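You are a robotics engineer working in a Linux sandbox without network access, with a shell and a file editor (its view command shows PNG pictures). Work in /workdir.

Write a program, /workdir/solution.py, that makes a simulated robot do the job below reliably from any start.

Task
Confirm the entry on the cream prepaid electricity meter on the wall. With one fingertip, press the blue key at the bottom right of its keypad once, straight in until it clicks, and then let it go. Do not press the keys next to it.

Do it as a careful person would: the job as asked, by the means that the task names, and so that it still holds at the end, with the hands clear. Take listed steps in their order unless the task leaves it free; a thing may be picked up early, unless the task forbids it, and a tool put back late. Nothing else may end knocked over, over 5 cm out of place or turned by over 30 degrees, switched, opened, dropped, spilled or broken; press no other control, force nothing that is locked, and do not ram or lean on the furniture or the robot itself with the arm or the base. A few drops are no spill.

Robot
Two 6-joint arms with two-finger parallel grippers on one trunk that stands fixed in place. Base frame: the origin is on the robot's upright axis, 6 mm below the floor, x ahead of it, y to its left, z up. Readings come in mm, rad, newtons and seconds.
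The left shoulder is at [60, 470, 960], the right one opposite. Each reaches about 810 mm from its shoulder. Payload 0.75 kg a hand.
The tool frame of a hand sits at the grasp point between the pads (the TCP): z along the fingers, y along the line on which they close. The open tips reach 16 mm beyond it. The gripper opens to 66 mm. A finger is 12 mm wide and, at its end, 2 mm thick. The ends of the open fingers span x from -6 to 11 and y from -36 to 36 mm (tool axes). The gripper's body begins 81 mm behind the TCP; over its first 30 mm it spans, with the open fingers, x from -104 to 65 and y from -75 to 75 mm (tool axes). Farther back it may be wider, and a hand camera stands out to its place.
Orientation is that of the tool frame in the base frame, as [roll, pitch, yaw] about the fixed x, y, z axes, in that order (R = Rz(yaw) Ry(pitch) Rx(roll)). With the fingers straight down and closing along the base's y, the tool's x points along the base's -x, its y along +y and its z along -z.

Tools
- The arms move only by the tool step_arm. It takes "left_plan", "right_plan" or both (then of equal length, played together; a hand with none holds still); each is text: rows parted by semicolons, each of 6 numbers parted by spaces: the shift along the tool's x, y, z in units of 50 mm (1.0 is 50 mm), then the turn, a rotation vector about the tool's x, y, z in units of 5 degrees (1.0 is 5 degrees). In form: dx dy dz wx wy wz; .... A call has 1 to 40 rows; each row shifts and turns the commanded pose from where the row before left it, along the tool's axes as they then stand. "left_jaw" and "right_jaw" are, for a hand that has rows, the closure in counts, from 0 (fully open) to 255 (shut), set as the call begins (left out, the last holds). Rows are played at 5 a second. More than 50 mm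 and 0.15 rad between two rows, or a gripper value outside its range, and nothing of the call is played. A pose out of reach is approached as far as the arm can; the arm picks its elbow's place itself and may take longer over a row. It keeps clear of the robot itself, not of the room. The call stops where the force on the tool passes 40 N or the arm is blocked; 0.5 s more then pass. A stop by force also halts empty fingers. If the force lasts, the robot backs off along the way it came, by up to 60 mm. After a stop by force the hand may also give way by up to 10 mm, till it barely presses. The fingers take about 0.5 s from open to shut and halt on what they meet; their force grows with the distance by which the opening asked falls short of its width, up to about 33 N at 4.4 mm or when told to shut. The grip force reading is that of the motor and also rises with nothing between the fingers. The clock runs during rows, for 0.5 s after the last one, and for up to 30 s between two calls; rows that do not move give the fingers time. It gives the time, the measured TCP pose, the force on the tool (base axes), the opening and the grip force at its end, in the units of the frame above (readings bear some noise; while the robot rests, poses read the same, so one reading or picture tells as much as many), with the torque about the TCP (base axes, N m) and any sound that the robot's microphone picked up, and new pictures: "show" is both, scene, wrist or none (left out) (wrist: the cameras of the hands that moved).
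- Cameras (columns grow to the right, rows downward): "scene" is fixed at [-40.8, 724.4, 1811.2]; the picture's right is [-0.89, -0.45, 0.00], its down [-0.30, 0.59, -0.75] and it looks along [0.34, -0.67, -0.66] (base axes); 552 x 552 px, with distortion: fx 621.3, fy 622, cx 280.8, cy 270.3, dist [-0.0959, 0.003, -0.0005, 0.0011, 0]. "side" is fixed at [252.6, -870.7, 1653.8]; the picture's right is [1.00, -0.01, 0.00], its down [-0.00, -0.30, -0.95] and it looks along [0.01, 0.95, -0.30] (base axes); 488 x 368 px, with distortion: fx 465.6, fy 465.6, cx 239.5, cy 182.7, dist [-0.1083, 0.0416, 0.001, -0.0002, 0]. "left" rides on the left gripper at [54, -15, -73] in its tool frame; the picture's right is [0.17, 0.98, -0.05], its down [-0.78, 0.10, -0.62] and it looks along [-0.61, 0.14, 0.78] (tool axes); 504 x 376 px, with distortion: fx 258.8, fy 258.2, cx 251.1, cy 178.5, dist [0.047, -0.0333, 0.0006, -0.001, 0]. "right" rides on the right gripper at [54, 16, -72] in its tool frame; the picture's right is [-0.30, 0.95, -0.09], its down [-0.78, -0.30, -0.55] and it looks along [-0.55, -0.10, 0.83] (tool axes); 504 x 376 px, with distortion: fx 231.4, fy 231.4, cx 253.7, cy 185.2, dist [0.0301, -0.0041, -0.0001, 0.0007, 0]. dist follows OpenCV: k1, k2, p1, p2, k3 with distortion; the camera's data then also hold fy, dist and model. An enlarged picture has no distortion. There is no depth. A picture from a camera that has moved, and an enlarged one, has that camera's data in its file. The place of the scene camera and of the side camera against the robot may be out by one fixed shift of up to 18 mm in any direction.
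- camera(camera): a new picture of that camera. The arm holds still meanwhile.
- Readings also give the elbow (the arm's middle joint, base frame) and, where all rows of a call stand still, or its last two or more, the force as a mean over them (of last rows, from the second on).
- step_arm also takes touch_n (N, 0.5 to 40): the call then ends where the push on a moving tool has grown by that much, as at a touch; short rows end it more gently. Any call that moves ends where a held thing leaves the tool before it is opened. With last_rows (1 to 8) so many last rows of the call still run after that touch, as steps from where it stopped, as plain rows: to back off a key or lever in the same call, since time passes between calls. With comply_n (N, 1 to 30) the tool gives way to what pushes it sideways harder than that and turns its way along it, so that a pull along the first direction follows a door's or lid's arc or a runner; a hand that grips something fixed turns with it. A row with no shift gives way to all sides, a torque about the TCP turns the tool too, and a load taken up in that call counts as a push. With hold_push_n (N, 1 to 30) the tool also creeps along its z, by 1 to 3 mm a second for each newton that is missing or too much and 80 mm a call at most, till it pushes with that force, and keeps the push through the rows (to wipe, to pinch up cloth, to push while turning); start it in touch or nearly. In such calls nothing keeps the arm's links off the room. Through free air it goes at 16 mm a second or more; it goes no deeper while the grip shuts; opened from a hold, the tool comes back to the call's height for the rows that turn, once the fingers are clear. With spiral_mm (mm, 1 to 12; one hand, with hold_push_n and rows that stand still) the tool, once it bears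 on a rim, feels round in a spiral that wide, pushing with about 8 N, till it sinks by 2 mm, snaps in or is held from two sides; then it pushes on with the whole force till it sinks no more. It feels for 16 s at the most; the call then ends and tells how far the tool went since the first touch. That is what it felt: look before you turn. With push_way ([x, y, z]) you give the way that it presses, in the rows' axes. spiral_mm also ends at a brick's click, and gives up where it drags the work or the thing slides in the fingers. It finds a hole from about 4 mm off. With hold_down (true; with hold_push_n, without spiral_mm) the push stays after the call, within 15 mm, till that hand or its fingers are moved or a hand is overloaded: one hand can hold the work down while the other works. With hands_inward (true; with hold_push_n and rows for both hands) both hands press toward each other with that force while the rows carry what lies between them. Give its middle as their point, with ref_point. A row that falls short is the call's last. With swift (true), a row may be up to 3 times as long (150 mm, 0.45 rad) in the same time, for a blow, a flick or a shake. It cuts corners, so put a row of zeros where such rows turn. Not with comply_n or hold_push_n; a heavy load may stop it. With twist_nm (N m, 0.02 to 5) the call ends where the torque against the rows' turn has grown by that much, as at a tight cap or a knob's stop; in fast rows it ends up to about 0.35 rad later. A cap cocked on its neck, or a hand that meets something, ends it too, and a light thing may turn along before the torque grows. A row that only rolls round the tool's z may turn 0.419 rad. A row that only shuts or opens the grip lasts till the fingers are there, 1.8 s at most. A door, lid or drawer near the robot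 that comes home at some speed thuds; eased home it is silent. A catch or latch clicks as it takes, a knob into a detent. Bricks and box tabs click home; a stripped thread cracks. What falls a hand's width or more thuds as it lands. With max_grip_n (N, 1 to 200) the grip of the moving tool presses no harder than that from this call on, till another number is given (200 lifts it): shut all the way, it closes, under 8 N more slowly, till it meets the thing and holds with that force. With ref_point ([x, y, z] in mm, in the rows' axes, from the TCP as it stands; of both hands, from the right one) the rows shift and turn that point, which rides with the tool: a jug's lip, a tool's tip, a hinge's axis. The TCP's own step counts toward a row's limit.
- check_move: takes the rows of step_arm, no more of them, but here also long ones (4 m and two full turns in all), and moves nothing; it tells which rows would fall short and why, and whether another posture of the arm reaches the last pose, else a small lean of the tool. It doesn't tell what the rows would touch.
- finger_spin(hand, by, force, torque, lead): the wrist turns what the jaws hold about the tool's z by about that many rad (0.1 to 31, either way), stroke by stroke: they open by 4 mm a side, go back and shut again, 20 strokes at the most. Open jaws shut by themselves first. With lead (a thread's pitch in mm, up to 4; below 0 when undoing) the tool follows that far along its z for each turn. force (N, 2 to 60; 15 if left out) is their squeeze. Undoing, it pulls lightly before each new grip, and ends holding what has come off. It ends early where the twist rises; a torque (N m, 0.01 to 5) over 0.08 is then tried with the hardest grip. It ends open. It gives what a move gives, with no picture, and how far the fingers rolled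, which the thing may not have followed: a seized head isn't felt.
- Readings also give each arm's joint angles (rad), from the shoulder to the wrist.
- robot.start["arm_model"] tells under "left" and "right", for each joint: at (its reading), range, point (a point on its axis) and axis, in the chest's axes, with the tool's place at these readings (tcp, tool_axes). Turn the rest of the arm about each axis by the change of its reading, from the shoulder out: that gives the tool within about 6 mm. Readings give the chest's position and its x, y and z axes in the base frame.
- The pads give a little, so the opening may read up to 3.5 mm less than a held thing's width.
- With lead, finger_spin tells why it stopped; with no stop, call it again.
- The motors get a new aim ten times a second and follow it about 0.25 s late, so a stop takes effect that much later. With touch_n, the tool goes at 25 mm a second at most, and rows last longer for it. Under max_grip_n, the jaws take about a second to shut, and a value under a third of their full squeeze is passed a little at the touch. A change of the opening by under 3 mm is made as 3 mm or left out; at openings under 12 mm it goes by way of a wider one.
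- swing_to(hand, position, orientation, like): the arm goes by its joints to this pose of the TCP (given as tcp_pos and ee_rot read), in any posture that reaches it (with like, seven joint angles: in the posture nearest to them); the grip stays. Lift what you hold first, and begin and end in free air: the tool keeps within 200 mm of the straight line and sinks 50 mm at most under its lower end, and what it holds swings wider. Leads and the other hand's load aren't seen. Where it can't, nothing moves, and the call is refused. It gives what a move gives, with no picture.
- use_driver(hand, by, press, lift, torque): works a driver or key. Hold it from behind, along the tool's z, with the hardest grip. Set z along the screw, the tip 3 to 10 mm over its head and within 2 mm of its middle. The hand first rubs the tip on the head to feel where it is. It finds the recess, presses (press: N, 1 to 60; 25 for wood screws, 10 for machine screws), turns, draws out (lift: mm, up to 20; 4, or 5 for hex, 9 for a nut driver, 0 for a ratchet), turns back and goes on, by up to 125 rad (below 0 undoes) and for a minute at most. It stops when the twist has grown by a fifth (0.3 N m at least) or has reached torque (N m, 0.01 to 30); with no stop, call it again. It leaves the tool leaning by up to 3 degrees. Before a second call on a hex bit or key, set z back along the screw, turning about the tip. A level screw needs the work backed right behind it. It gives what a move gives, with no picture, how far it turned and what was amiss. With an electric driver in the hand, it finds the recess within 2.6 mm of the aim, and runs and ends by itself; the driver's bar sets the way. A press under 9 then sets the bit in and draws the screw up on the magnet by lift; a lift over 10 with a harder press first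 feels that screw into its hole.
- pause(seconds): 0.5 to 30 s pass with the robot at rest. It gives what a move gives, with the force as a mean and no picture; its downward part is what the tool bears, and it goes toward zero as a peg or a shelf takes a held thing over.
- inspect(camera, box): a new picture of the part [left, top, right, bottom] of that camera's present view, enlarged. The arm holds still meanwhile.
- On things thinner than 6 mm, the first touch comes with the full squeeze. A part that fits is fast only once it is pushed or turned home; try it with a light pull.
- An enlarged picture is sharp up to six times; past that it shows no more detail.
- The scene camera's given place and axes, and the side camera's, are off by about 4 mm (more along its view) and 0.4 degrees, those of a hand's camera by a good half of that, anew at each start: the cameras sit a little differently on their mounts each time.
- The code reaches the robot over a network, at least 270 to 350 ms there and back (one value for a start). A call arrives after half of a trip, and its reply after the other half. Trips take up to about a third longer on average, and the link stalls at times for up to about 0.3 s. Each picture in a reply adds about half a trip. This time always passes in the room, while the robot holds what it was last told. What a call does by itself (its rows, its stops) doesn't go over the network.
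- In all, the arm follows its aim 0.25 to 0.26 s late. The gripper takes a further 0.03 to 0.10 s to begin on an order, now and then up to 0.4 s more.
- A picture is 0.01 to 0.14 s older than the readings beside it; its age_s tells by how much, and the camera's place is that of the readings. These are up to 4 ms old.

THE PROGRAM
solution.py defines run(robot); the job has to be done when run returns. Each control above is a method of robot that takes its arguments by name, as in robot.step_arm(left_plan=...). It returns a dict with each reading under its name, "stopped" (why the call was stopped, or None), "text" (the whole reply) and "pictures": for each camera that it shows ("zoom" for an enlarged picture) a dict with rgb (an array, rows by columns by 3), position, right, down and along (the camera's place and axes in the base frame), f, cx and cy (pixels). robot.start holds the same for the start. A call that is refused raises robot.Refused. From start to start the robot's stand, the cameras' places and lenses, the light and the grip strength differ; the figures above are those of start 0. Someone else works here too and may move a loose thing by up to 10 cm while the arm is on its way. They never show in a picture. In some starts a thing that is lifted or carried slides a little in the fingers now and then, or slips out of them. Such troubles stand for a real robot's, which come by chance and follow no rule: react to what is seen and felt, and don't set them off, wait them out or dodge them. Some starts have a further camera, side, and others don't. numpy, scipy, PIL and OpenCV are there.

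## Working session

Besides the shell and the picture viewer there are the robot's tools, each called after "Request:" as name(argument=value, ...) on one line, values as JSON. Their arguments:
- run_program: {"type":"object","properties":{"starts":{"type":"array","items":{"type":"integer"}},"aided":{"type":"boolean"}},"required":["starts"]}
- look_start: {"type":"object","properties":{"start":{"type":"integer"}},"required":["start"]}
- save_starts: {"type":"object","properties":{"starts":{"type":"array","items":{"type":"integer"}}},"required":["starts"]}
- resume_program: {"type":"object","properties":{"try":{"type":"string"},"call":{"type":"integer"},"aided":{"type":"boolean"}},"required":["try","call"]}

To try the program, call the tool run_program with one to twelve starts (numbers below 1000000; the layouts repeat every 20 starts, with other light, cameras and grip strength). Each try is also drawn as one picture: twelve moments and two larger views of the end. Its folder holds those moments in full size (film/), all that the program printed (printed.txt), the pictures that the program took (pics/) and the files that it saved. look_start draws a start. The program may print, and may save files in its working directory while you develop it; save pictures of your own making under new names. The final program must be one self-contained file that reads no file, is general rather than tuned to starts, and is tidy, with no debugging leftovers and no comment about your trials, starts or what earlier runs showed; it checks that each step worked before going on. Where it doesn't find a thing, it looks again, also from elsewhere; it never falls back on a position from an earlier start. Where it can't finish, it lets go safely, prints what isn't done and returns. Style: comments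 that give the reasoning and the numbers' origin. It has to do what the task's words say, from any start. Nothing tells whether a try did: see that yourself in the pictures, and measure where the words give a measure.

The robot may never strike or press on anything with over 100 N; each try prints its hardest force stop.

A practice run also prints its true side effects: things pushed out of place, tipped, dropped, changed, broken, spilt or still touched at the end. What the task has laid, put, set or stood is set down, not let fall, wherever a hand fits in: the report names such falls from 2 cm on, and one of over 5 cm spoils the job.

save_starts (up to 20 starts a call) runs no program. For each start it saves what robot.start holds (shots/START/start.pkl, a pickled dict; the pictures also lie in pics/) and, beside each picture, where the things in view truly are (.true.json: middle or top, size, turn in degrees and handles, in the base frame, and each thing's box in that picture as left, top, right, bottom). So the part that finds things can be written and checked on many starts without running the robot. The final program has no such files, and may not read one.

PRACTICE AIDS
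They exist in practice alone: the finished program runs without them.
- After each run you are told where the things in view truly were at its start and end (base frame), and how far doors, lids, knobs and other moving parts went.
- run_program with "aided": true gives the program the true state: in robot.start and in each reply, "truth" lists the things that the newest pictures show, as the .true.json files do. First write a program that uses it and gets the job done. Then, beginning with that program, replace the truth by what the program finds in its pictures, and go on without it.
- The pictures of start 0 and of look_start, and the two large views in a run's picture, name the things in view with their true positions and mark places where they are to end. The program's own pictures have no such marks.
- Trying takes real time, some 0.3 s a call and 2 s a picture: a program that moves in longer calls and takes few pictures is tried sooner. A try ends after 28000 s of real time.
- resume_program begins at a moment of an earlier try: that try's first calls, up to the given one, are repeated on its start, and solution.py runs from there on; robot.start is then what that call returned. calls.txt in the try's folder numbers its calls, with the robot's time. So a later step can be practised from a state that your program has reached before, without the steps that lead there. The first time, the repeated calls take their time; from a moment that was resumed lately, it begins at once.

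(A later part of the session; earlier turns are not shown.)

Request:
run_program(starts=[1010,2014,3008,4001,5002,6003,7004,8005,9007,10011])

```text
start 1010: the program ran to its end; ended at 27 s after 11 calls; force stops 0; side effects: none; picture: runs/015_start1010/film.png
truly, at the start (base frame, mm): meter key enter middle [543.0, 11.0, 1224.0], slid to -0.0 (shut 0.0, open 3.0); meter key 0 middle [545.0, 38.0, 1224.0], slid to -0.0 (shut 0.0, open 3.0); meter key 9 middle [543.0, 11.0, 1252.0], slid to -0.0 (shut 0.0, open 3.0); sink light switch middle [559.0, -487.0, 1122.0], turned to 16.0 degrees (shut 0.0, open 16.0); room light switch middle [557.0, -517.0, 1122.0], turned to 16.0 degrees (shut 0.0, open 16.0); store light switch middle [554.0, -547.0, 1122.0], turned to 16.0 degrees (shut 0.0, open 16.0); geyser switch middle [543.0, -327.0, 1119.0], turned to 0.0 degrees (shut 0.0, open 16.0); breaker board cover middle [499.0, -321.0, 1346.0], turned to 0.0 degrees (shut 0.0, open 110.0); geyser thermostat dial middle [539.0, -269.0, 1124.0], turned to 60.0 degrees (shut 0.0, open 180.0)
truly, at the end (base frame, mm): meter key enter middle [543.0, 11.0, 1224.0], slid to -0.0 (shut 0.0, open 3.0); meter key 0 middle [545.0, 38.0, 1224.0], slid to -0.0 (shut 0.0, open 3.0); meter key 9 middle [543.0, 11.0, 1252.0], slid to -0.0 (shut 0.0, open 3.0); sink light switch middle [559.0, -487.0, 1122.0], turned to 16.0 degrees (shut 0.0, open 16.0); room light switch middle [557.0, -517.0, 1122.0], turned to 16.0 degrees (shut 0.0, open 16.0); store light switch middle [554.0, -547.0, 1122.0], turned to 16.0 degrees (shut 0.0, open 16.0); meter supply lever middle [533.0, -31.0, 1249.0], turned to 50.0 degrees (shut 0.0, open 50.0);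 geyser switch middle [543.0, -327.0, 1119.0], turned to 0.0 degrees (shut 0.0, open 16.0); meter key 6 middle [543.0, 11.0, 1280.0], slid to -0.0 (shut 0.0, open 3.0); meter key 8 middle [545.0, 38.0, 1252.0], slid to -0.0 (shut 0.0, open 3.0); meter key 3 middle [543.0, 11.0, 1308.0], slid to -0.0 (shut 0.0, open 3.0); breaker board cover middle [499.0, -321.0, 1346.0], turned to 0.0 degrees (shut 0.0, open 110.0); meter key 5 middle [545.0, 38.0, 1280.0], slid to -0.0 (shut 0.0, open 3.0); geyser thermostat dial middle [539.0, -269.0, 1124.0], turned to 60.0 degrees (shut 0.0, open 180.0); meter key back middle [548.0, 66.0, 1224.0], slid to -0.0 (shut 0.0, open 3.0); meter key 7 middle [548.0, 66.0, 1252.0], slid to -0.0 (shut 0.0, open 3.0)
truly, parts that move: meter key enter slides from 0 (shut) to 3 (open) mm: -0 at the start, -0 to 3 on the way, -0 at the end; meter key 0 slides from 0 (shut) to 3 (open) mm: -0 at the start, -0 to -0 on the way, -0 at the end; meter key 9 slides from 0 (shut) to 3 (open) mm: -0 at the start, -0 to -0 on the way, -0 at the end; sink light switch turns from 0 (shut) to 16 (open) degrees: 16 at the start, 16 to 16 on the way, 16 at the end; room light switch turns from 0 (shut) to 16 (open) degrees: 16 at the start, 16 to 16 on the way, 16 at the end; store light switch turns from 0 (shut) to 16 (open) degrees: 16 at the start, 16 to 16 on the way, 16 at the end; geyser switch turns from 0 (shut) to 16 (open) degrees: 0 at the start, 0 to 0 on the way, 0 at the end; breaker board cover turns from 0 (shut) to 110 (open) degrees: 0 at the start, 0 to 0 on the way, 0 at the end
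Done: the blue key was pressed until it clicked, and let go.

start 2014: the program ran to its end; ended at 36 s after 14 calls; force stops 0; side effects: none; picture: runs/015_start2014/film.png
truly, at the start (base frame, mm): meter key enter middle [531.0, -1.0, 1231.0], slid to -0.0 (shut 0.0, open 3.0); meter key 0 middle [529.0, 27.0, 1231.0], slid to -0.0 (shut 0.0, open 3.0); meter key 9 middle [531.0, -1.0, 1259.0], slid to -0.0 (shut 0.0, open 3.0); geyser switch middle [582.0, -334.0, 1126.0], turned to 0.0 degrees (shut 0.0, open 16.0); sink light switch middle [623.0, -490.0, 1128.0], turned to 16.0 degrees (shut 0.0, open 16.0); room light switch middle [625.0, -520.0, 1128.0], turned to 16.0 degrees (shut 0.0, open 16.0); breaker board cover middle [539.0, -335.0, 1353.0], turned to 0.0 degrees (shut 0.0, open 110.0); store light switch middle [627.0, -550.0, 1128.0], turned to 16.0 degrees (shut 0.0, open 16.0); rice dispenser knob middle [712.0, 392.0, 1125.0], turned to 0.0 degrees (shut 0.0, open 180.0)
truly, at the end (base frame, mm): meter key enter middle [531.0, -1.0, 1231.0], slid to -0.0 (shut 0.0, open 3.0); meter key 0 middle [529.0, 27.0, 1231.0], slid to -0.0 (shut 0.0, open 3.0); meter key 9 middle [531.0, -1.0, 1259.0], slid to -0.0 (shut 0.0, open 3.0); meter key back middle [527.0, 55.0, 1231.0], slid to -0.0 (shut 0.0, open 3.0); meter key 8 middle [529.0, 27.0, 1259.0], slid to -0.0 (shut 0.0, open 3.0); meter key 7 middle [527.0, 55.0, 1259.0], slid to -0.0 (shut 0.0, open 3.0); meter supply lever middle [527.0, -43.0, 1255.0], turned to 50.0 degrees (shut 0.0, open 50.0); meter key 5 middle [529.0, 27.0, 1287.0], slid to -0.0 (shut 0.0, open 3.0); meter key 4 middle [527.0, 55.0, 1287.0], slid to -0.0 (shut 0.0, open 3.0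); meter key 6 middle [531.0, -1.0, 1287.0], slid to -0.0 (shut 0.0, open 3.0); meter key 2 middle [529.0, 27.0, 1315.0], slid to -0.0 (shut 0.0, open 3.0); meter key 1 middle [527.0, 55.0, 1315.0], slid to -0.0 (shut 0.0, open 3.0); meter key 3 middle [531.0, -1.0, 1315.0], slid to -0.0 (shut 0.0, open 3.0); geyser thermostat dial middle [570.0, -278.0, 1130.0], turned to 60.0 degrees (shut 0.0, open 180.0)
truly, parts that move: meter key enter slides from 0 (shut) to 3 (open) mm: -0 at the start, -0 to 3 on the way, -0 at the end; meter key 0 slides from 0 (shut) to 3 (open) mm: -0 at the start, -0 to -0 on the way, -0 at the end; meter key 9 slides from 0 (shut) to 3 (open) mm: -0 at the start, -0 to -0 on the way, -0 at the end; geyser switch turns from 0 (shut) to 16 (open) degrees: 0 at the start, 0 to 0 on the way, 0 at the end; sink light switch turns from 0 (shut) to 16 (open) degrees: 16 at the start, 16 to 16 on the way, 16 at the end; room light switch turns from 0 (shut) to 16 (open) degrees: 16 at the start, 16 to 16 on the way, 16 at the end; breaker board cover turns from 0 (shut) to 110 (open) degrees: 0 at the start, 0 to 0 on the way, 0 at the end; store light switch turns from 0 (shut) to 16 (open) degrees: 16 at the start, 16 to 16 on the way, 16 at the end
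Done: the blue key was pressed until it clicked, and let go.

start 3008: the program ran to its end; ended at 35 s after 14 calls; force stops 0; side effects: none; picture: runs/015_start3008/film.png
truly, at the start (base frame, mm): meter key enter middle [532.0, -17.0, 1217.0], slid to -0.0 (shut 0.0, open 3.0); meter key 0 middle [531.0, 11.0, 1217.0], slid to -0.0 (shut 0.0, open 3.0); meter key 9 middle [532.0, -17.0, 1245.0], slid to -0.0 (shut 0.0, open 3.0); geyser switch middle [576.0, -351.0, 1112.0], turned to 0.0 degrees (shut 0.0, open 16.0); breaker board cover middle [533.0, -351.0, 1339.0], turned to 0.0 degrees (shut 0.0, open 110.0); sink light switch middle [614.0, -508.0, 1114.0], turned to 16.0 degrees (shut 0.0, open 16.0); geyser thermostat dial middle [565.0, -294.0, 1116.0], turned to 60.0 degrees (shut 0.0, open 180.0); room light switch middle [615.0, -538.0, 1114.0], turned to 16.0 degrees (shut 0.0, open 16.0); store light switch middle [616.0, -568.0, 1114.0], turned to 16.0 degrees (shut 0.0, open 16.0); rice dispenser knob middle [723.0, 372.0, 1111.0], turned to 0.0 degrees (shut 0.0, open 180.0)
truly, at the end (base frame, mm): meter key enter middle [532.0, -17.0, 1217.0], slid to -0.0 (shut 0.0, open 3.0); meter key 0 middle [531.0, 11.0, 1217.0], slid to -0.0 (shut 0.0, open 3.0); meter key 9 middle [532.0, -17.0, 1245.0], slid to -0.0 (shut 0.0, open 3.0); meter supply lever middle [528.0, -59.0, 1241.0], turned to 50.0 degrees (shut 0.0, open 50.0); meter key back middle [530.0, 39.0, 1217.0], slid to -0.0 (shut 0.0, open 3.0); meter key 8 middle [531.0, 11.0, 1245.0], slid to -0.0 (shut 0.0, open 3.0); meter key 7 middle [530.0, 39.0, 1245.0], slid to -0.0 (shut 0.0, open 3.0); meter key 5 middle [531.0, 11.0, 1273.0], slid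 to -0.0 (shut 0.0, open 3.0); meter key 6 middle [532.0, -17.0, 1273.0], slid to -0.0 (shut 0.0, open 3.0); meter key 4 middle [530.0, 39.0, 1273.0], slid to -0.0 (shut 0.0, open 3.0); meter key 2 middle [531.0, 11.0, 1301.0], slid to -0.0 (shut 0.0, open 3.0); meter key 3 middle [532.0, -17.0, 1301.0], slid to -0.0 (shut 0.0, open 3.0); meter key 1 middle [530.0, 39.0, 1301.0], slid to -0.0 (shut 0.0, open 3.0); geyser thermostat dial middle [565.0, -294.0, 1116.0], turned to 60.0 degrees (shut 0.0, open 180.0)
truly, parts that move: meter key enter slides from 0 (shut) to 3 (open) mm: -0 at the start, -0 to 3 on the way, -0 at the end; meter key 0 slides from 0 (shut) to 3 (open) mm: -0 at the start, -0 to -0 on the way, -0 at the end; meter key 9 slides from 0 (shut) to 3 (open) mm: -0 at the start, -0 to -0 on the way, -0 at the end; geyser switch turns from 0 (shut) to 16 (open) degrees: 0 at the start, 0 to 0 on the way, 0 at the end; breaker board cover turns from 0 (shut) to 110 (open) degrees: 0 at the start, 0 to 0 on the way, 0 at the end; sink light switch turns from 0 (shut) to 16 (open) degrees: 16 at the start, 16 to 16 on the way, 16 at the end; geyser thermostat dial turns from 0 (shut) to 180 (open) degrees: 60 at the start, 60 to 60 on the way, 60 at the end; room light switch turns from 0 (shut) to 16 (open) degrees: 16 at the start, 16 to 16 on the way, 16 at the end
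Done: the blue key was pressed until it clicked, and let go.

start 4001: the program ran to its end; ended at 35 s after 14 calls; force stops 0; side effects: none; picture: runs/015_start4001/film.png
truly, at the start (base frame, mm): meter key enter middle [454.0, -2.0, 1225.0], slid to -0.0 (shut 0.0, open 3.0); meter key 0 middle [456.0, 26.0, 1225.0], slid to -0.0 (shut 0.0, open 3.0); meter key 9 middle [454.0, -2.0, 1253.0], slid to -0.0 (shut 0.0, open 3.0); sink light switch middle [471.0, -499.0, 1122.0], turned to 16.0 degrees (shut 0.0, open 16.0); room light switch middle [468.0, -529.0, 1122.0], turned to 16.0 degrees (shut 0.0, open 16.0); store light switch middle [465.0, -559.0, 1122.0], turned to 16.0 degrees (shut 0.0, open 16.0); geyser switch middle [454.0, -339.0, 1120.0], turned to 0.0 degrees (shut 0.0, open 16.0); geyser thermostat dial middle [450.0, -282.0, 1124.0], turned to 60.0 degrees (shut 0.0, open 180.0); 25 unit token slip middle [322.0, -406.0, 722.0], its own corners [[282.0, -359.0, 721.0], [265.0, -427.0, 721.0], [362.0, -452.0, 721.0], [379.0, -384.0, 721.0]], 100% lying open; 50 unit token slip middle [330.0, -316.0, 722.0], its own corners [[279.0, -284.0, 721.0], [282.0, -353.0, 721.0], [382.0, -348.0, 721.0], [379.0, -279.0, 721.0]], 100% lying open; breaker board cover middle [411.0, -333.0, 1347.0], turned to 0.0 degrees (shut 0.0, open 110.0); rice dispenser knob middle [693.0, 359.0, 1119.0], turned to 0.0 degrees (shut 0.0, open 180.0)
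truly, at the end (base frame, mm): meter key enter middle [454.0, -2.0, 1225.0], slid to -0.0 (shut 0.0, open 3.0); meter key 0 middle [456.0, 26.0, 1225.0], slid to -0.0 (shut 0.0, open 3.0); meter key 9 middle [454.0, -2.0, 1253.0], slid to -0.0 (shut 0.0, open 3.0); meter supply lever middle [444.0, -43.0, 1249.0], turned to 50.0 degrees (shut 0.0, open 50.0); meter key 8 middle [456.0, 26.0, 1253.0], slid to -0.0 (shut 0.0, open 3.0); meter key 6 middle [454.0, -2.0, 1281.0], slid to -0.0 (shut 0.0, open 3.0); meter key back middle [459.0, 54.0, 1225.0], slid to -0.0 (shut 0.0, open 3.0); meter key 5 middle [456.0, 26.0, 1281.0], slid to -0.0 (shut 0.0, open 3.0); meter key 7 middle [459.0, 54.0, 1253.0], slid to -0.0 (shut 0.0, open 3.0); meter key 3 middle [454.0, -2.0, 1309.0], slid to -0.0 (shut 0.0, open 3.0); meter key 4 middle [459.0, 54.0, 1281.0], slid to -0.0 (shut 0.0, open 3.0); meter key 2 middle [456.0, 26.0, 1309.0], slid to -0.0 (shut 0.0, open 3.0); meter key 1 middle [459.0, 54.0, 1309.0], slid to -0.0 (shut 0.0, open 3.0); geyser thermostat dial middle [450.0, -282.0, 1124.0], turned to 60.0 degrees (shut 0.0, open 180.0); breaker board cover middle [411.0, -333.0, 1347.0], turned to 0.0 degrees (shut 0.0, open 110.0); geyser switch middle [454.0, -339.0, 1120.0], turned to 0.0 degrees (shut 0.0, open 16.0)
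truly, parts that move: meter key enter slides from 0 (shut) to 3 (open) mm: -0 at the start, -0 to 3 on the way, -0 at the end; meter key 0 slides from 0 (shut) to 3 (open) mm: -0 at the start, -0 to -0 on the way, -0 at the end; meter key 9 slides from 0 (shut) to 3 (open) mm: -0 at the start, -0 to -0 on the way, -0 at the end; sink light switch turns from 0 (shut) to 16 (open) degrees: 16 at the start, 16 to 16 on the way, 16 at the end; room light switch turns from 0 (shut) to 16 (open) degrees: 16 at the start, 16 to 16 on the way, 16 at the end; store light switch turns from 0 (shut) to 16 (open) degrees: 16 at the start, 16 to 16 on the way, 16 at the end; geyser switch turns from 0 (shut) to 16 (open) degrees: 0 at the start, 0 to 0 on the way, 0 at the end; geyser thermostat dial turns from 0 (shut) to 180 (open) degrees: 60 at the start, 60 to 60 on the way, 60 at the end
Done: the blue key was pressed until it clicked, and let go.

start 5002: the program ran to its end; ended at 25 s after 11 calls; force stops 0; side effects: none; picture: runs/015_start5002/film.png
truly, at the start (base frame, mm): meter key enter middle [494.0, 23.0, 1233.0], slid to -0.0 (shut 0.0, open 3.0); meter key 0 middle [493.0, 51.0, 1233.0], slid to -0.0 (shut 0.0, open 3.0); meter key 9 middle [494.0, 23.0, 1261.0], slid to -0.0 (shut 0.0, open 3.0); sink light switch middle [564.0, -470.0, 1131.0], turned to 16.0 degrees (shut 0.0, open 16.0); room light switch middle [565.0, -500.0, 1131.0], turned to 16.0 degrees (shut 0.0, open 16.0); store light switch middle [566.0, -530.0, 1131.0], turned to 16.0 degrees (shut 0.0, open 16.0); geyser switch middle [530.0, -313.0, 1128.0], turned to 0.0 degrees (shut 0.0, open 16.0); geyser thermostat dial middle [521.0, -256.0, 1132.0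], turned to 60.0 degrees (shut 0.0, open 180.0); breaker board cover middle [487.0, -311.0, 1355.0], turned to 0.0 degrees (shut 0.0, open 110.0); rice dispenser knob middle [692.0, 407.0, 1127.0], turned to 0.0 degrees (shut 0.0, open 180.0); meter key back middle [493.0, 79.0, 1233.0], slid to -0.0 (shut 0.0, open 3.0); 25 unit token slip middle [407.0, -393.0, 730.0], its own corners [[362.0, -351.0, 729.0], [353.0, -421.0, 729.0], [452.0, -434.0, 729.0], [461.0, -365.0, 729.0]], 100% lying open; meter key 7 middle [493.0, 79.0, 1261.0], slid to -0.0 (shut 0.0, open 3.0)
truly, at the end (base frame, mm): meter key enter middle [494.0, 23.0, 1233.0], slid to -0.0 (shut 0.0, open 3.0); meter key 0 middle [493.0, 51.0, 1233.0], slid to -0.0 (shut 0.0, open 3.0); meter key 9 middle [494.0, 23.0, 1261.0], slid to -0.0 (shut 0.0, open 3.0); meter supply lever middle [488.0, -19.0, 1258.0], turned to 50.0 degrees (shut 0.0, open 50.0); meter key 6 middle [494.0, 23.0, 1289.0], slid to -0.0 (shut 0.0, open 3.0); meter key 8 middle [493.0, 51.0, 1261.0], slid to -0.0 (shut 0.0, open 3.0); meter key 5 middle [493.0, 51.0, 1289.0], slid to -0.0 (shut 0.0, open 3.0); meter key 3 middle [494.0, 23.0, 1317.0], slid to -0.0 (shut 0.0, open 3.0); meter key back middle [493.0, 79.0, 1233.0], slid to -0.0 (shut 0.0, open 3.0); meter key 7 middle [493.0, 79.0, 1261.0], slid to -0.0 (shut 0.0, open 3.0); sink light switch middle [564.0, -470.0, 1131.0], turned to 16.0 degrees (shut 0.0, open 16.0); meter key 2 middle [493.0, 51.0, 1317.0], slid to -0.0 (shut 0.0, open 3.0); meter key 4 middle [493.0, 79.0, 1289.0], slid to -0.0 (shut 0.0, open 3.0); room light switch middle [565.0, -500.0, 1131.0], turned to 16.0 degrees (shut 0.0, open 16.0); store light switch middle [566.0, -530.0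, 1131.0], turned to 16.0 degrees (shut 0.0, open 16.0); meter key 1 middle [493.0, 79.0, 1317.0], slid to -0.0 (shut 0.0, open 3.0)
truly, parts that move: meter key enter slides from 0 (shut) to 3 (open) mm: -0 at the start, -0 to 3 on the way, -0 at the end; meter key 0 slides from 0 (shut) to 3 (open) mm: -0 at the start, -0 to -0 on the way, -0 at the end; meter key 9 slides from 0 (shut) to 3 (open) mm: -0 at the start, -0 to -0 on the way, -0 at the end; sink light switch turns from 0 (shut) to 16 (open) degrees: 16 at the start, 16 to 16 on the way, 16 at the end; room light switch turns from 0 (shut) to 16 (open) degrees: 16 at the start, 16 to 16 on the way, 16 at the end; store light switch turns from 0 (shut) to 16 (open) degrees: 16 at the start, 16 to 16 on the way, 16 at the end; geyser switch turns from 0 (shut) to 16 (open) degrees: 0 at the start, 0 to 0 on the way, 0 at the end; geyser thermostat dial turns from 0 (shut) to 180 (open) degrees: 60 at the start, 60 to 60 on the way, 60 at the end
Done: the blue key was pressed until it clicked, and let go.

start 6003: the program ran to its end; ended at 26 s after 11 calls; force stops 0; side effects: none; picture: runs/015_start6003/film.png
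truly, at the start (base frame, mm): meter key enter middle [452.0, 27.0, 1222.0], slid to -0.0 (shut 0.0, open 3.0); meter key 0 middle [452.0, 55.0, 1222.0], slid to -0.0 (shut 0.0, open 3.0); meter key 9 middle [452.0, 27.0, 1250.0], slid to -0.0 (shut 0.0, open 3.0); sink light switch middle [502.0, -468.0, 1120.0], turned to 16.0 degrees (shut 0.0, open 16.0); room light switch middle [501.0, -498.0, 1120.0], turned to 16.0 degrees (shut 0.0, open 16.0); store light switch middle [500.0, -528.0, 1120.0], turned to 16.0 degrees (shut 0.0, open 16.0); geyser switch middle [474.0, -309.0, 1117.0], turned to 0.0 degrees (shut 0.0, open 16.0); geyser thermostat dial middle [467.0, -252.0, 1122.0], turned to 60.0 degrees (shut 0.0, open 180.0); breaker board cover middle [431.0, -306.0, 1344.0], turned to 0.0 degrees (shut 0.0, open 110.0); rice dispenser knob middle [666.0, 403.0, 1116.0], turned to 0.0 degrees (shut 0.0, open 180.0); meter key back middle [453.0, 83.0, 1222.0], slid to -0.0 (shut 0.0, open 3.0); meter key 7 middle [453.0, 83.0, 1250.0], slid to -0.0 (shut 0.0, open 3.0); meter key 4 middle [453.0, 83.0, 1278.0], slid to -0.0 (shut 0.0, open 3.0); meter key 1 middle [453.0, 83.0, 1306.0], slid to -0.0 (shut 0.0, open 3.0); meter key 8 middle [452.0, 55.0, 1250.0], slid to -0.0 (shut 0.0, open 3.0); 25 unit token slip middle [348.0, -384.0, 719.0], its own corners [[305.0, -341.0, 719.0], [292.0, -410.0, 719.0], [390.0, -428.0, 719.0], [403.0, -359.0, 719.0]], 100% lying open
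truly, at the end (base frame, mm): meter key enter middle [452.0, 27.0, 1222.0], slid to -0.0 (shut 0.0, open 3.0); meter key 0 middle [452.0, 55.0, 1222.0], slid to -0.0 (shut 0.0, open 3.0); meter key 9 middle [452.0, 27.0, 1250.0], slid to -0.0 (shut 0.0, open 3.0); meter supply lever middle [444.0, -15.0, 1247.0], turned to 50.0 degrees (shut 0.0, open 50.0); sink light switch middle [502.0, -468.0, 1120.0], turned to 16.0 degrees (shut 0.0, open 16.0); room light switch middle [501.0, -498.0, 1120.0], turned to 16.0 degrees (shut 0.0, open 16.0); store light switch middle [500.0, -528.0, 1120.0], turned to 16.0 degrees (shut 0.0, open 16.0); meter key 6 middle [452.0, 27.0, 1278.0], slid to -0.0 (shut 0.0, open 3.0); meter key 8 middle [452.0, 55.0, 1250.0], slid to -0.0 (shut 0.0, open 3.0); meter key 5 middle [452.0, 55.0, 1278.0], slid to -0.0 (shut 0.0, open 3.0); meter key 3 middle [452.0, 27.0, 1306.0], slid to -0.0 (shut 0.0, open 3.0); meter key back middle [453.0, 83.0, 1222.0], slid to -0.0 (shut 0.0, open 3.0); meter key 7 middle [453.0, 83.0, 1250.0], slid to -0.0 (shut 0.0, open 3.0); meter key 2 middle [452.0, 55.0, 1306.0], slid to -0.0 (shut 0.0, open 3.0); meter key 4 middle [453.0, 83.0, 1278.0], slid to -0.0 (shut 0.0, open 3.0); geyser switch middle [474.0, -309.0, 1117.0], turned to 0.0 degrees (shut 0.0, open 16.0)
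truly, parts that move: meter key enter slides from 0 (shut) to 3 (open) mm: -0 at the start, -0 to 2.5 on the way, -0 at the end; meter key 0 slides from 0 (shut) to 3 (open) mm: -0 at the start, -0 to -0 on the way, -0 at the end; meter key 9 slides from 0 (shut) to 3 (open) mm: -0 at the start, -0 to -0 on the way, -0 at the end; sink light switch turns from 0 (shut) to 16 (open) degrees: 16 at the start, 16 to 16 on the way, 16 at the end; room light switch turns from 0 (shut) to 16 (open) degrees: 16 at the start, 16 to 16 on the way, 16 at the end; store light switch turns from 0 (shut) to 16 (open) degrees: 16 at the start, 16 to 16 on the way, 16 at the end; geyser switch turns from 0 (shut) to 16 (open) degrees: 0 at the start, 0 to 0 on the way, 0 at the end; geyser thermostat dial turns from 0 (shut) to 180 (open) degrees: 60 at the start, 60 to 60 on the way, 60 at the end
Done: the blue key was pressed until it clicked, and let go.

start 7004: the program ran to its end; ended at 35 s after 14 calls; force stops 0; side effects: none; picture: runs/015_start7004/film.png
truly, at the start (base frame, mm): meter key enter middle [484.0, -24.0, 1231.0], slid to -0.0 (shut 0.0, open 3.0); meter key 0 middle [486.0, 4.0, 1231.0], slid to -0.0 (shut 0.0, open 3.0); meter key 9 middle [484.0, -24.0, 1259.0], slid to -0.0 (shut 0.0, open 3.0); sink light switch middle [517.0, -520.0, 1128.0], turned to 16.0 degrees (shut 0.0, open 16.0); geyser switch middle [495.0, -361.0, 1125.0], turned to 0.0 degrees (shut 0.0, open 16.0); room light switch middle [515.0, -550.0, 1128.0], turned to 16.0 degrees (shut 0.0, open 16.0); store light switch middle [514.0, -580.0, 1128.0], turned to 16.0 degrees (shut 0.0, open 16.0); geyser thermostat dial middle [490.0, -303.0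, 1130.0], turned to 60.0 degrees (shut 0.0, open 180.0); breaker board cover middle [452.0, -356.0, 1353.0], turned to 0.0 degrees (shut 0.0, open 110.0); rice dispenser knob middle [712.0, 345.0, 1125.0], turned to 0.0 degrees (shut 0.0, open 180.0); 25 unit token slip middle [366.0, -431.0, 727.0], its own corners [[325.0, -387.0, 727.0], [310.0, -455.0, 727.0], [407.0, -476.0, 727.0], [422.0, -408.0, 727.0]], 100% lying open
truly, at the end (base frame, mm): meter key enter middle [484.0, -24.0, 1231.0], slid to -0.0 (shut 0.0, open 3.0); meter key 0 middle [486.0, 4.0, 1231.0], slid to -0.0 (shut 0.0, open 3.0); meter key 9 middle [484.0, -24.0, 1259.0], slid to -0.0 (shut 0.0, open 3.0); meter supply lever middle [476.0, -65.0, 1255.0], turned to 50.0 degrees (shut 0.0, open 50.0); meter key 8 middle [486.0, 4.0, 1259.0], slid to -0.0 (shut 0.0, open 3.0); meter key back middle [488.0, 32.0, 1231.0], slid to -0.0 (shut 0.0, open 3.0); meter key 6 middle [484.0, -24.0, 1287.0], slid to -0.0 (shut 0.0, open 3.0); meter key 7 middle [488.0, 32.0, 1259.0], slid to -0.0 (shut 0.0, open 3.0); meter key 5 middle [486.0, 4.0, 1287.0], slid to -0.0 (shut 0.0, open 3.0); meter key 4 middle [488.0, 32.0, 1287.0], slid to -0.0 (shut 0.0, open 3.0); meter key 3 middle [484.0, -24.0, 1315.0], slid to -0.0 (shut 0.0, open 3.0); meter key 2 middle [486.0, 4.0, 1315.0], slid to -0.0 (shut 0.0, open 3.0); meter key 1 middle [488.0, 32.0, 1315.0], slid to -0.0 (shut 0.0, open 3.0); geyser thermostat dial middle [490.0, -303.0, 1130.0], turned to 60.0 degrees (shut 0.0, open 180.0); breaker board cover middle [452.0, -356.0, 1353.0], turned to 0.0 degrees (shut 0.0, open 110.0); geyser switch middle [495.0, -361.0, 1125.0], turned to 0.0 degrees (shut 0.0, open 16.0)
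truly, parts that move: meter key enter slides from 0 (shut) to 3 (open) mm: -0 at the start, -0 to 2.5 on the way, -0 at the end; meter key 0 slides from 0 (shut) to 3 (open) mm: -0 at the start, -0 to -0 on the way, -0 at the end; meter key 9 slides from 0 (shut) to 3 (open) mm: -0 at the start, -0 to -0 on the way, -0 at the end; sink light switch turns from 0 (shut) to 16 (open) degrees: 16 at the start, 16 to 16 on the way, 16 at the end; geyser switch turns from 0 (shut) to 16 (open) degrees: 0 at the start, 0 to 0 on the way, 0 at the end; room light switch turns from 0 (shut) to 16 (open) degrees: 16 at the start, 16 to 16 on the way, 16 at the end; store light switch turns from 0 (shut) to 16 (open) degrees: 16 at the start, 16 to 16 on the way, 16 at the end; geyser thermostat dial turns from 0 (shut) to 180 (open) degrees: 60 at the start, 60 to 60 on the way, 60 at the end
Done: the blue key was pressed until it clicked, and let go.

start 8005: the program ran to its end; ended at 35 s after 14 calls; force stops 0; side effects: none; picture: runs/015_start8005/film.png
truly, at the start (base frame, mm): meter key enter middle [453.0, -27.0, 1233.0], slid to -0.0 (shut 0.0, open 3.0); meter key 0 middle [455.0, 1.0, 1233.0], slid to -0.0 (shut 0.0, open 3.0); meter key 9 middle [453.0, -27.0, 1261.0], slid to -0.0 (shut 0.0, open 3.0); sink light switch middle [474.0, -524.0, 1131.0], turned to 16.0 degrees (shut 0.0, open 16.0); geyser switch middle [456.0, -364.0, 1128.0], turned to 0.0 degrees (shut 0.0, open 16.0); room light switch middle [471.0, -554.0, 1131.0], turned to 16.0 degrees (shut 0.0, open 16.0); store light switch middle [469.0, -584.0, 1131.0], turned to 16.0 degrees (shut 0.0, open 16.0); geyser thermostat dial middle [452.0, -307.0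, 1132.0], turned to 60.0 degrees (shut 0.0, open 180.0); 25 unit token slip middle [325.0, -432.0, 730.0], its own corners [[285.0, -386.0, 729.0], [268.0, -454.0, 729.0], [365.0, -477.0, 729.0], [382.0, -409.0, 729.0]], 100% lying open; 50 unit token slip middle [332.0, -342.0, 730.0], its own corners [[280.0, -310.0, 729.0], [284.0, -380.0, 730.0], [384.0, -374.0, 729.0], [380.0, -304.0, 730.0]], 100% lying open; breaker board cover middle [413.0, -359.0, 1355.0], turned to 0.0 degrees (shut 0.0, open 110.0); rice dispenser knob middle [689.0, 336.0, 1127.0], turned to 0.0 degrees (shut 0.0, open 180.0); inverter switch middle [278.0, -142.0, 790.0], turned to 0.0 degrees (shut 0.0, open 16.0)
truly, at the end (base frame, mm): meter key enter middle [453.0, -27.0, 1233.0], slid to -0.0 (shut 0.0, open 3.0); meter key 0 middle [455.0, 1.0, 1233.0], slid to -0.0 (shut 0.0, open 3.0); meter key 9 middle [453.0, -27.0, 1261.0], slid to -0.0 (shut 0.0, open 3.0); meter supply lever middle [443.0, -68.0, 1258.0], turned to 50.0 degrees (shut 0.0, open 50.0); meter key 8 middle [455.0, 1.0, 1261.0], slid to -0.0 (shut 0.0, open 3.0); meter key 6 middle [453.0, -27.0, 1289.0], slid to -0.0 (shut 0.0, open 3.0); meter key back middle [457.0, 29.0, 1233.0], slid to -0.0 (shut 0.0, open 3.0); meter key 5 middle [455.0, 1.0, 1289.0], slid to -0.0 (shut 0.0, open 3.0); meter key 7 middle [457.0, 29.0, 1261.0], slid to -0.0 (shut 0.0, open 3.0); meter key 3 middle [453.0, -27.0, 1317.0], slid to -0.0 (shut 0.0, open 3.0); meter key 4 middle [457.0, 29.0, 1289.0], slid to -0.0 (shut 0.0, open 3.0); meter key 2 middle [455.0, 1.0, 1317.0], slid to -0.0 (shut 0.0, open 3.0); meter key 1 middle [457.0, 29.0, 1317.0], slid to -0.0 (shut 0.0, open 3.0); geyser thermostat dial middle [452.0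, -307.0, 1132.0], turned to 60.0 degrees (shut 0.0, open 180.0); breaker board cover middle [413.0, -359.0, 1355.0], turned to 0.0 degrees (shut 0.0, open 110.0); geyser switch middle [456.0, -364.0, 1128.0], turned to 0.0 degrees (shut 0.0, open 16.0)
truly, parts that move: meter key enter slides from 0 (shut) to 3 (open) mm: -0 at the start, -0 to 3 on the way, -0 at the end; meter key 0 slides from 0 (shut) to 3 (open) mm: -0 at the start, -0 to -0 on the way, -0 at the end; meter key 9 slides from 0 (shut) to 3 (open) mm: -0 at the start, -0 to -0 on the way, -0 at the end; sink light switch turns from 0 (shut) to 16 (open) degrees: 16 at the start, 16 to 16 on the way, 16 at the end; geyser switch turns from 0 (shut) to 16 (open) degrees: 0 at the start, 0 to 0 on the way, 0 at the end; room light switch turns from 0 (shut) to 16 (open) degrees: 16 at the start, 16 to 16 on the way, 16 at the end; store light switch turns from 0 (shut) to 16 (open) degrees: 16 at the start, 16 to 16 on the way, 16 at the end; geyser thermostat dial turns from 0 (shut) to 180 (open) degrees: 60 at the start, 60 to 60 on the way, 60 at the end
Done: the blue key was pressed until it clicked, and let go.

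start 9007: the program ran to its end; ended at 26 s after 11 calls; force stops 0; side effects: none; picture: runs/015_start9007/film.png
truly, at the start (base frame, mm): meter key enter middle [499.0, -3.0, 1223.0], slid to -0.0 (shut 0.0, open 3.0); meter key 0 middle [501.0, 25.0, 1223.0], slid to -0.0 (shut 0.0, open 3.0); meter key 9 middle [499.0, -3.0, 1251.0], slid to -0.0 (shut 0.0, open 3.0); sink light switch middle [533.0, -500.0, 1120.0], turned to 16.0 degrees (shut 0.0, open 16.0); room light switch middle [531.0, -530.0, 1120.0], turned to 16.0 degrees (shut 0.0, open 16.0); store light switch middle [529.0, -560.0, 1120.0], turned to 16.0 degrees (shut 0.0, open 16.0); geyser switch middle [511.0, -341.0, 1117.0], turned to 0.0 degrees (shut 0.0, open 16.0); geyser thermostat dial middle [505.0, -283.0, 1122.0], turned to 60.0 degrees (shut 0.0, open 180.0); breaker board cover middle [467.0, -336.0, 1345.0], turned to 0.0 degrees (shut 0.0, open 110.0); rice dispenser knob middle [726.0, 365.0, 1117.0], turned to 0.0 degrees (shut 0.0, open 180.0); 25 unit token slip middle [382.0, -411.0, 720.0], its own corners [[340.0, -367.0, 719.0], [325.0, -435.0, 719.0], [423.0, -456.0, 719.0], [438.0, -388.0, 719.0]], 100% lying open
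truly, at the end (base frame, mm): meter key enter middle [499.0, -3.0, 1223.0], slid to -0.0 (shut 0.0, open 3.0); meter key 0 middle [501.0, 25.0, 1223.0], slid to -0.0 (shut 0.0, open 3.0); meter key 9 middle [499.0, -3.0, 1251.0], slid to -0.0 (shut 0.0, open 3.0); sink light switch middle [533.0, -500.0, 1120.0], turned to 16.0 degrees (shut 0.0, open 16.0); room light switch middle [531.0, -530.0, 1120.0], turned to 16.0 degrees (shut 0.0, open 16.0); store light switch middle [529.0, -560.0, 1120.0], turned to 16.0 degrees (shut 0.0, open 16.0); meter supply lever middle [491.0, -45.0, 1247.0], turned to 50.0 degrees (shut 0.0, open 50.0); geyser switch middle [511.0, -341.0, 1117.0], turned to 0.0 degrees (shut 0.0, open 16.0); meter key 6 middle [499.0, -3.0, 1279.0], slid to -0.0 (shut 0.0, open 3.0); meter key 8 middle [501.0, 25.0, 1251.0], slid to -0.0 (shut 0.0, open 3.0); geyser thermostat dial middle [505.0, -283.0, 1122.0], turned to 60.0 degrees (shut 0.0, open 180.0); meter key 3 middle [499.0, -3.0, 1307.0], slid to -0.0 (shut 0.0, open 3.0); meter key 5 middle [501.0, 25.0, 1279.0], slid to -0.0 (shut 0.0, open 3.0); meter key back middle [502.0, 53.0, 1223.0], slid to -0.0 (shut 0.0, open 3.0); breaker board cover middle [467.0, -336.0, 1345.0], turned to 0.0 degrees (shut 0.0, open 110.0); meter key 7 middle [502.0, 53.0, 1251.0], slid to -0.0 (shut 0.0, open 3.0)
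truly, parts that move: meter key enter slides from 0 (shut) to 3 (open) mm: -0 at the start, -0 to 3 on the way, -0 at the end; meter key 0 slides from 0 (shut) to 3 (open) mm: -0 at the start, -0 to -0 on the way, -0 at the end; meter key 9 slides from 0 (shut) to 3 (open) mm: -0 at the start, -0 to -0 on the way, -0 at the end; sink light switch turns from 0 (shut) to 16 (open) degrees: 16 at the start, 16 to 16 on the way, 16 at the end; room light switch turns from 0 (shut) to 16 (open) degrees: 16 at the start, 16 to 16 on the way, 16 at the end; store light switch turns from 0 (shut) to 16 (open) degrees: 16 at the start, 16 to 16 on the way, 16 at the end; geyser switch turns from 0 (shut) to 16 (open) degrees: 0 at the start, 0 to 0 on the way, 0 at the end; geyser thermostat dial turns from 0 (shut) to 180 (open) degrees: 60 at the start, 60 to 60 on the way, 60 at the end
Done: the blue key was pressed until it clicked, and let go.

start 10011: the program ran to its end; ended at 26 s after 11 calls; force stops 0; side effects: none; picture: runs/015_start10011/film.png
truly, at the start (base frame, mm): meter key enter middle [453.0, 80.0, 1222.0], slid to -0.0 (shut 0.0, open 3.0); meter key 0 middle [450.0, 108.0, 1222.0], slid to -0.0 (shut 0.0, open 3.0); meter key 9 middle [453.0, 80.0, 1250.0], slid to -0.0 (shut 0.0, open 3.0); room light switch middle [575.0, -433.0, 1120.0], turned to 16.0 degrees (shut 0.0, open 16.0); store light switch middle [579.0, -463.0, 1120.0], turned to 16.0 degrees (shut 0.0, open 16.0); sink light switch middle [572.0, -403.0, 1120.0], turned to 16.0 degrees (shut 0.0, open 16.0); geyser switch middle [523.0, -250.0, 1117.0], turned to 0.0 degrees (shut 0.0, open 16.0); rice dispenser knob middle [612.0, 483.0, 1116.0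], turned to 0.0 degrees (shut 0.0, open 180.0); breaker board cover middle [479.0, -253.0, 1344.0], turned to 0.0 degrees (shut 0.0, open 110.0); geyser thermostat dial middle [507.0, -194.0, 1121.0], turned to 60.0 degrees (shut 0.0, open 180.0); meter key back middle [446.0, 136.0, 1222.0], slid to -0.0 (shut 0.0, open 3.0); meter key 7 middle [446.0, 136.0, 1250.0], slid to -0.0 (shut 0.0, open 3.0); meter key 4 middle [446.0, 136.0, 1278.0], slid to -0.0 (shut 0.0, open 3.0); meter key 1 middle [446.0, 136.0, 1306.0], slid to -0.0 (shut 0.0, open 3.0); meter key 8 middle [450.0, 108.0, 1250.0], slid to -0.0 (shut 0.0, open 3.0); meter key 5 middle [450.0, 108.0, 1278.0], slid to -0.0 (shut 0.0, open 3.0)
truly, at the end (base frame, mm): meter key enter middle [453.0, 80.0, 1222.0], slid to -0.0 (shut 0.0, open 3.0); meter key 0 middle [450.0, 108.0, 1222.0], slid to -0.0 (shut 0.0, open 3.0); meter key 9 middle [453.0, 80.0, 1250.0], slid to -0.0 (shut 0.0, open 3.0); meter supply lever middle [452.0, 38.0, 1247.0], turned to 50.0 degrees (shut 0.0, open 50.0); meter key 6 middle [453.0, 80.0, 1278.0], slid to -0.0 (shut 0.0, open 3.0); meter key 8 middle [450.0, 108.0, 1250.0], slid to -0.0 (shut 0.0, open 3.0); meter key 5 middle [450.0, 108.0, 1278.0], slid to -0.0 (shut 0.0, open 3.0); meter key back middle [446.0, 136.0, 1222.0], slid to -0.0 (shut 0.0, open 3.0); meter key 3 middle [453.0, 80.0, 1306.0], slid to -0.0 (shut 0.0, open 3.0); meter key 7 middle [446.0, 136.0, 1250.0], slid to -0.0 (shut 0.0, open 3.0); meter key 2 middle [450.0, 108.0, 1306.0], slid to -0.0 (shut 0.0, open 3.0); meter key 4 middle [446.0, 136.0, 1278.0], slid to -0.0 (shut 0.0, open 3.0); meter key 1 middle [446.0, 136.0, 1306.0], slid to -0.0 (shut 0.0, open 3.0); room light switch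 middle [575.0, -433.0, 1120.0], turned to 16.0 degrees (shut 0.0, open 16.0); store light switch middle [579.0, -463.0, 1120.0], turned to 16.0 degrees (shut 0.0, open 16.0); sink light switch middle [572.0, -403.0, 1120.0], turned to 16.0 degrees (shut 0.0, open 16.0)
truly, parts that move: meter key enter slides from 0 (shut) to 3 (open) mm: -0 at the start, -0 to 2.9 on the way, -0 at the end; meter key 0 slides from 0 (shut) to 3 (open) mm: -0 at the start, -0 to -0 on the way, -0 at the end; meter key 9 slides from 0 (shut) to 3 (open) mm: -0 at the start, -0 to -0 on the way, -0 at the end; room light switch turns from 0 (shut) to 16 (open) degrees: 16 at the start, 16 to 16 on the way, 16 at the end; store light switch turns from 0 (shut) to 16 (open) degrees: 16 at the start, 16 to 16 on the way, 16 at the end; sink light switch turns from 0 (shut) to 16 (open) degrees: 16 at the start, 16 to 16 on the way, 16 at the end; geyser switch turns from 0 (shut) to 16 (open) degrees: 0 at the start, 0 to 0 on the way, 0 at the end; rice dispenser knob turns from 0 (shut) to 180 (open) degrees: 0 at the start, 0 to 0 on the way, 0 at the end
Done: the blue key was pressed until it clicked, and let go.
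```

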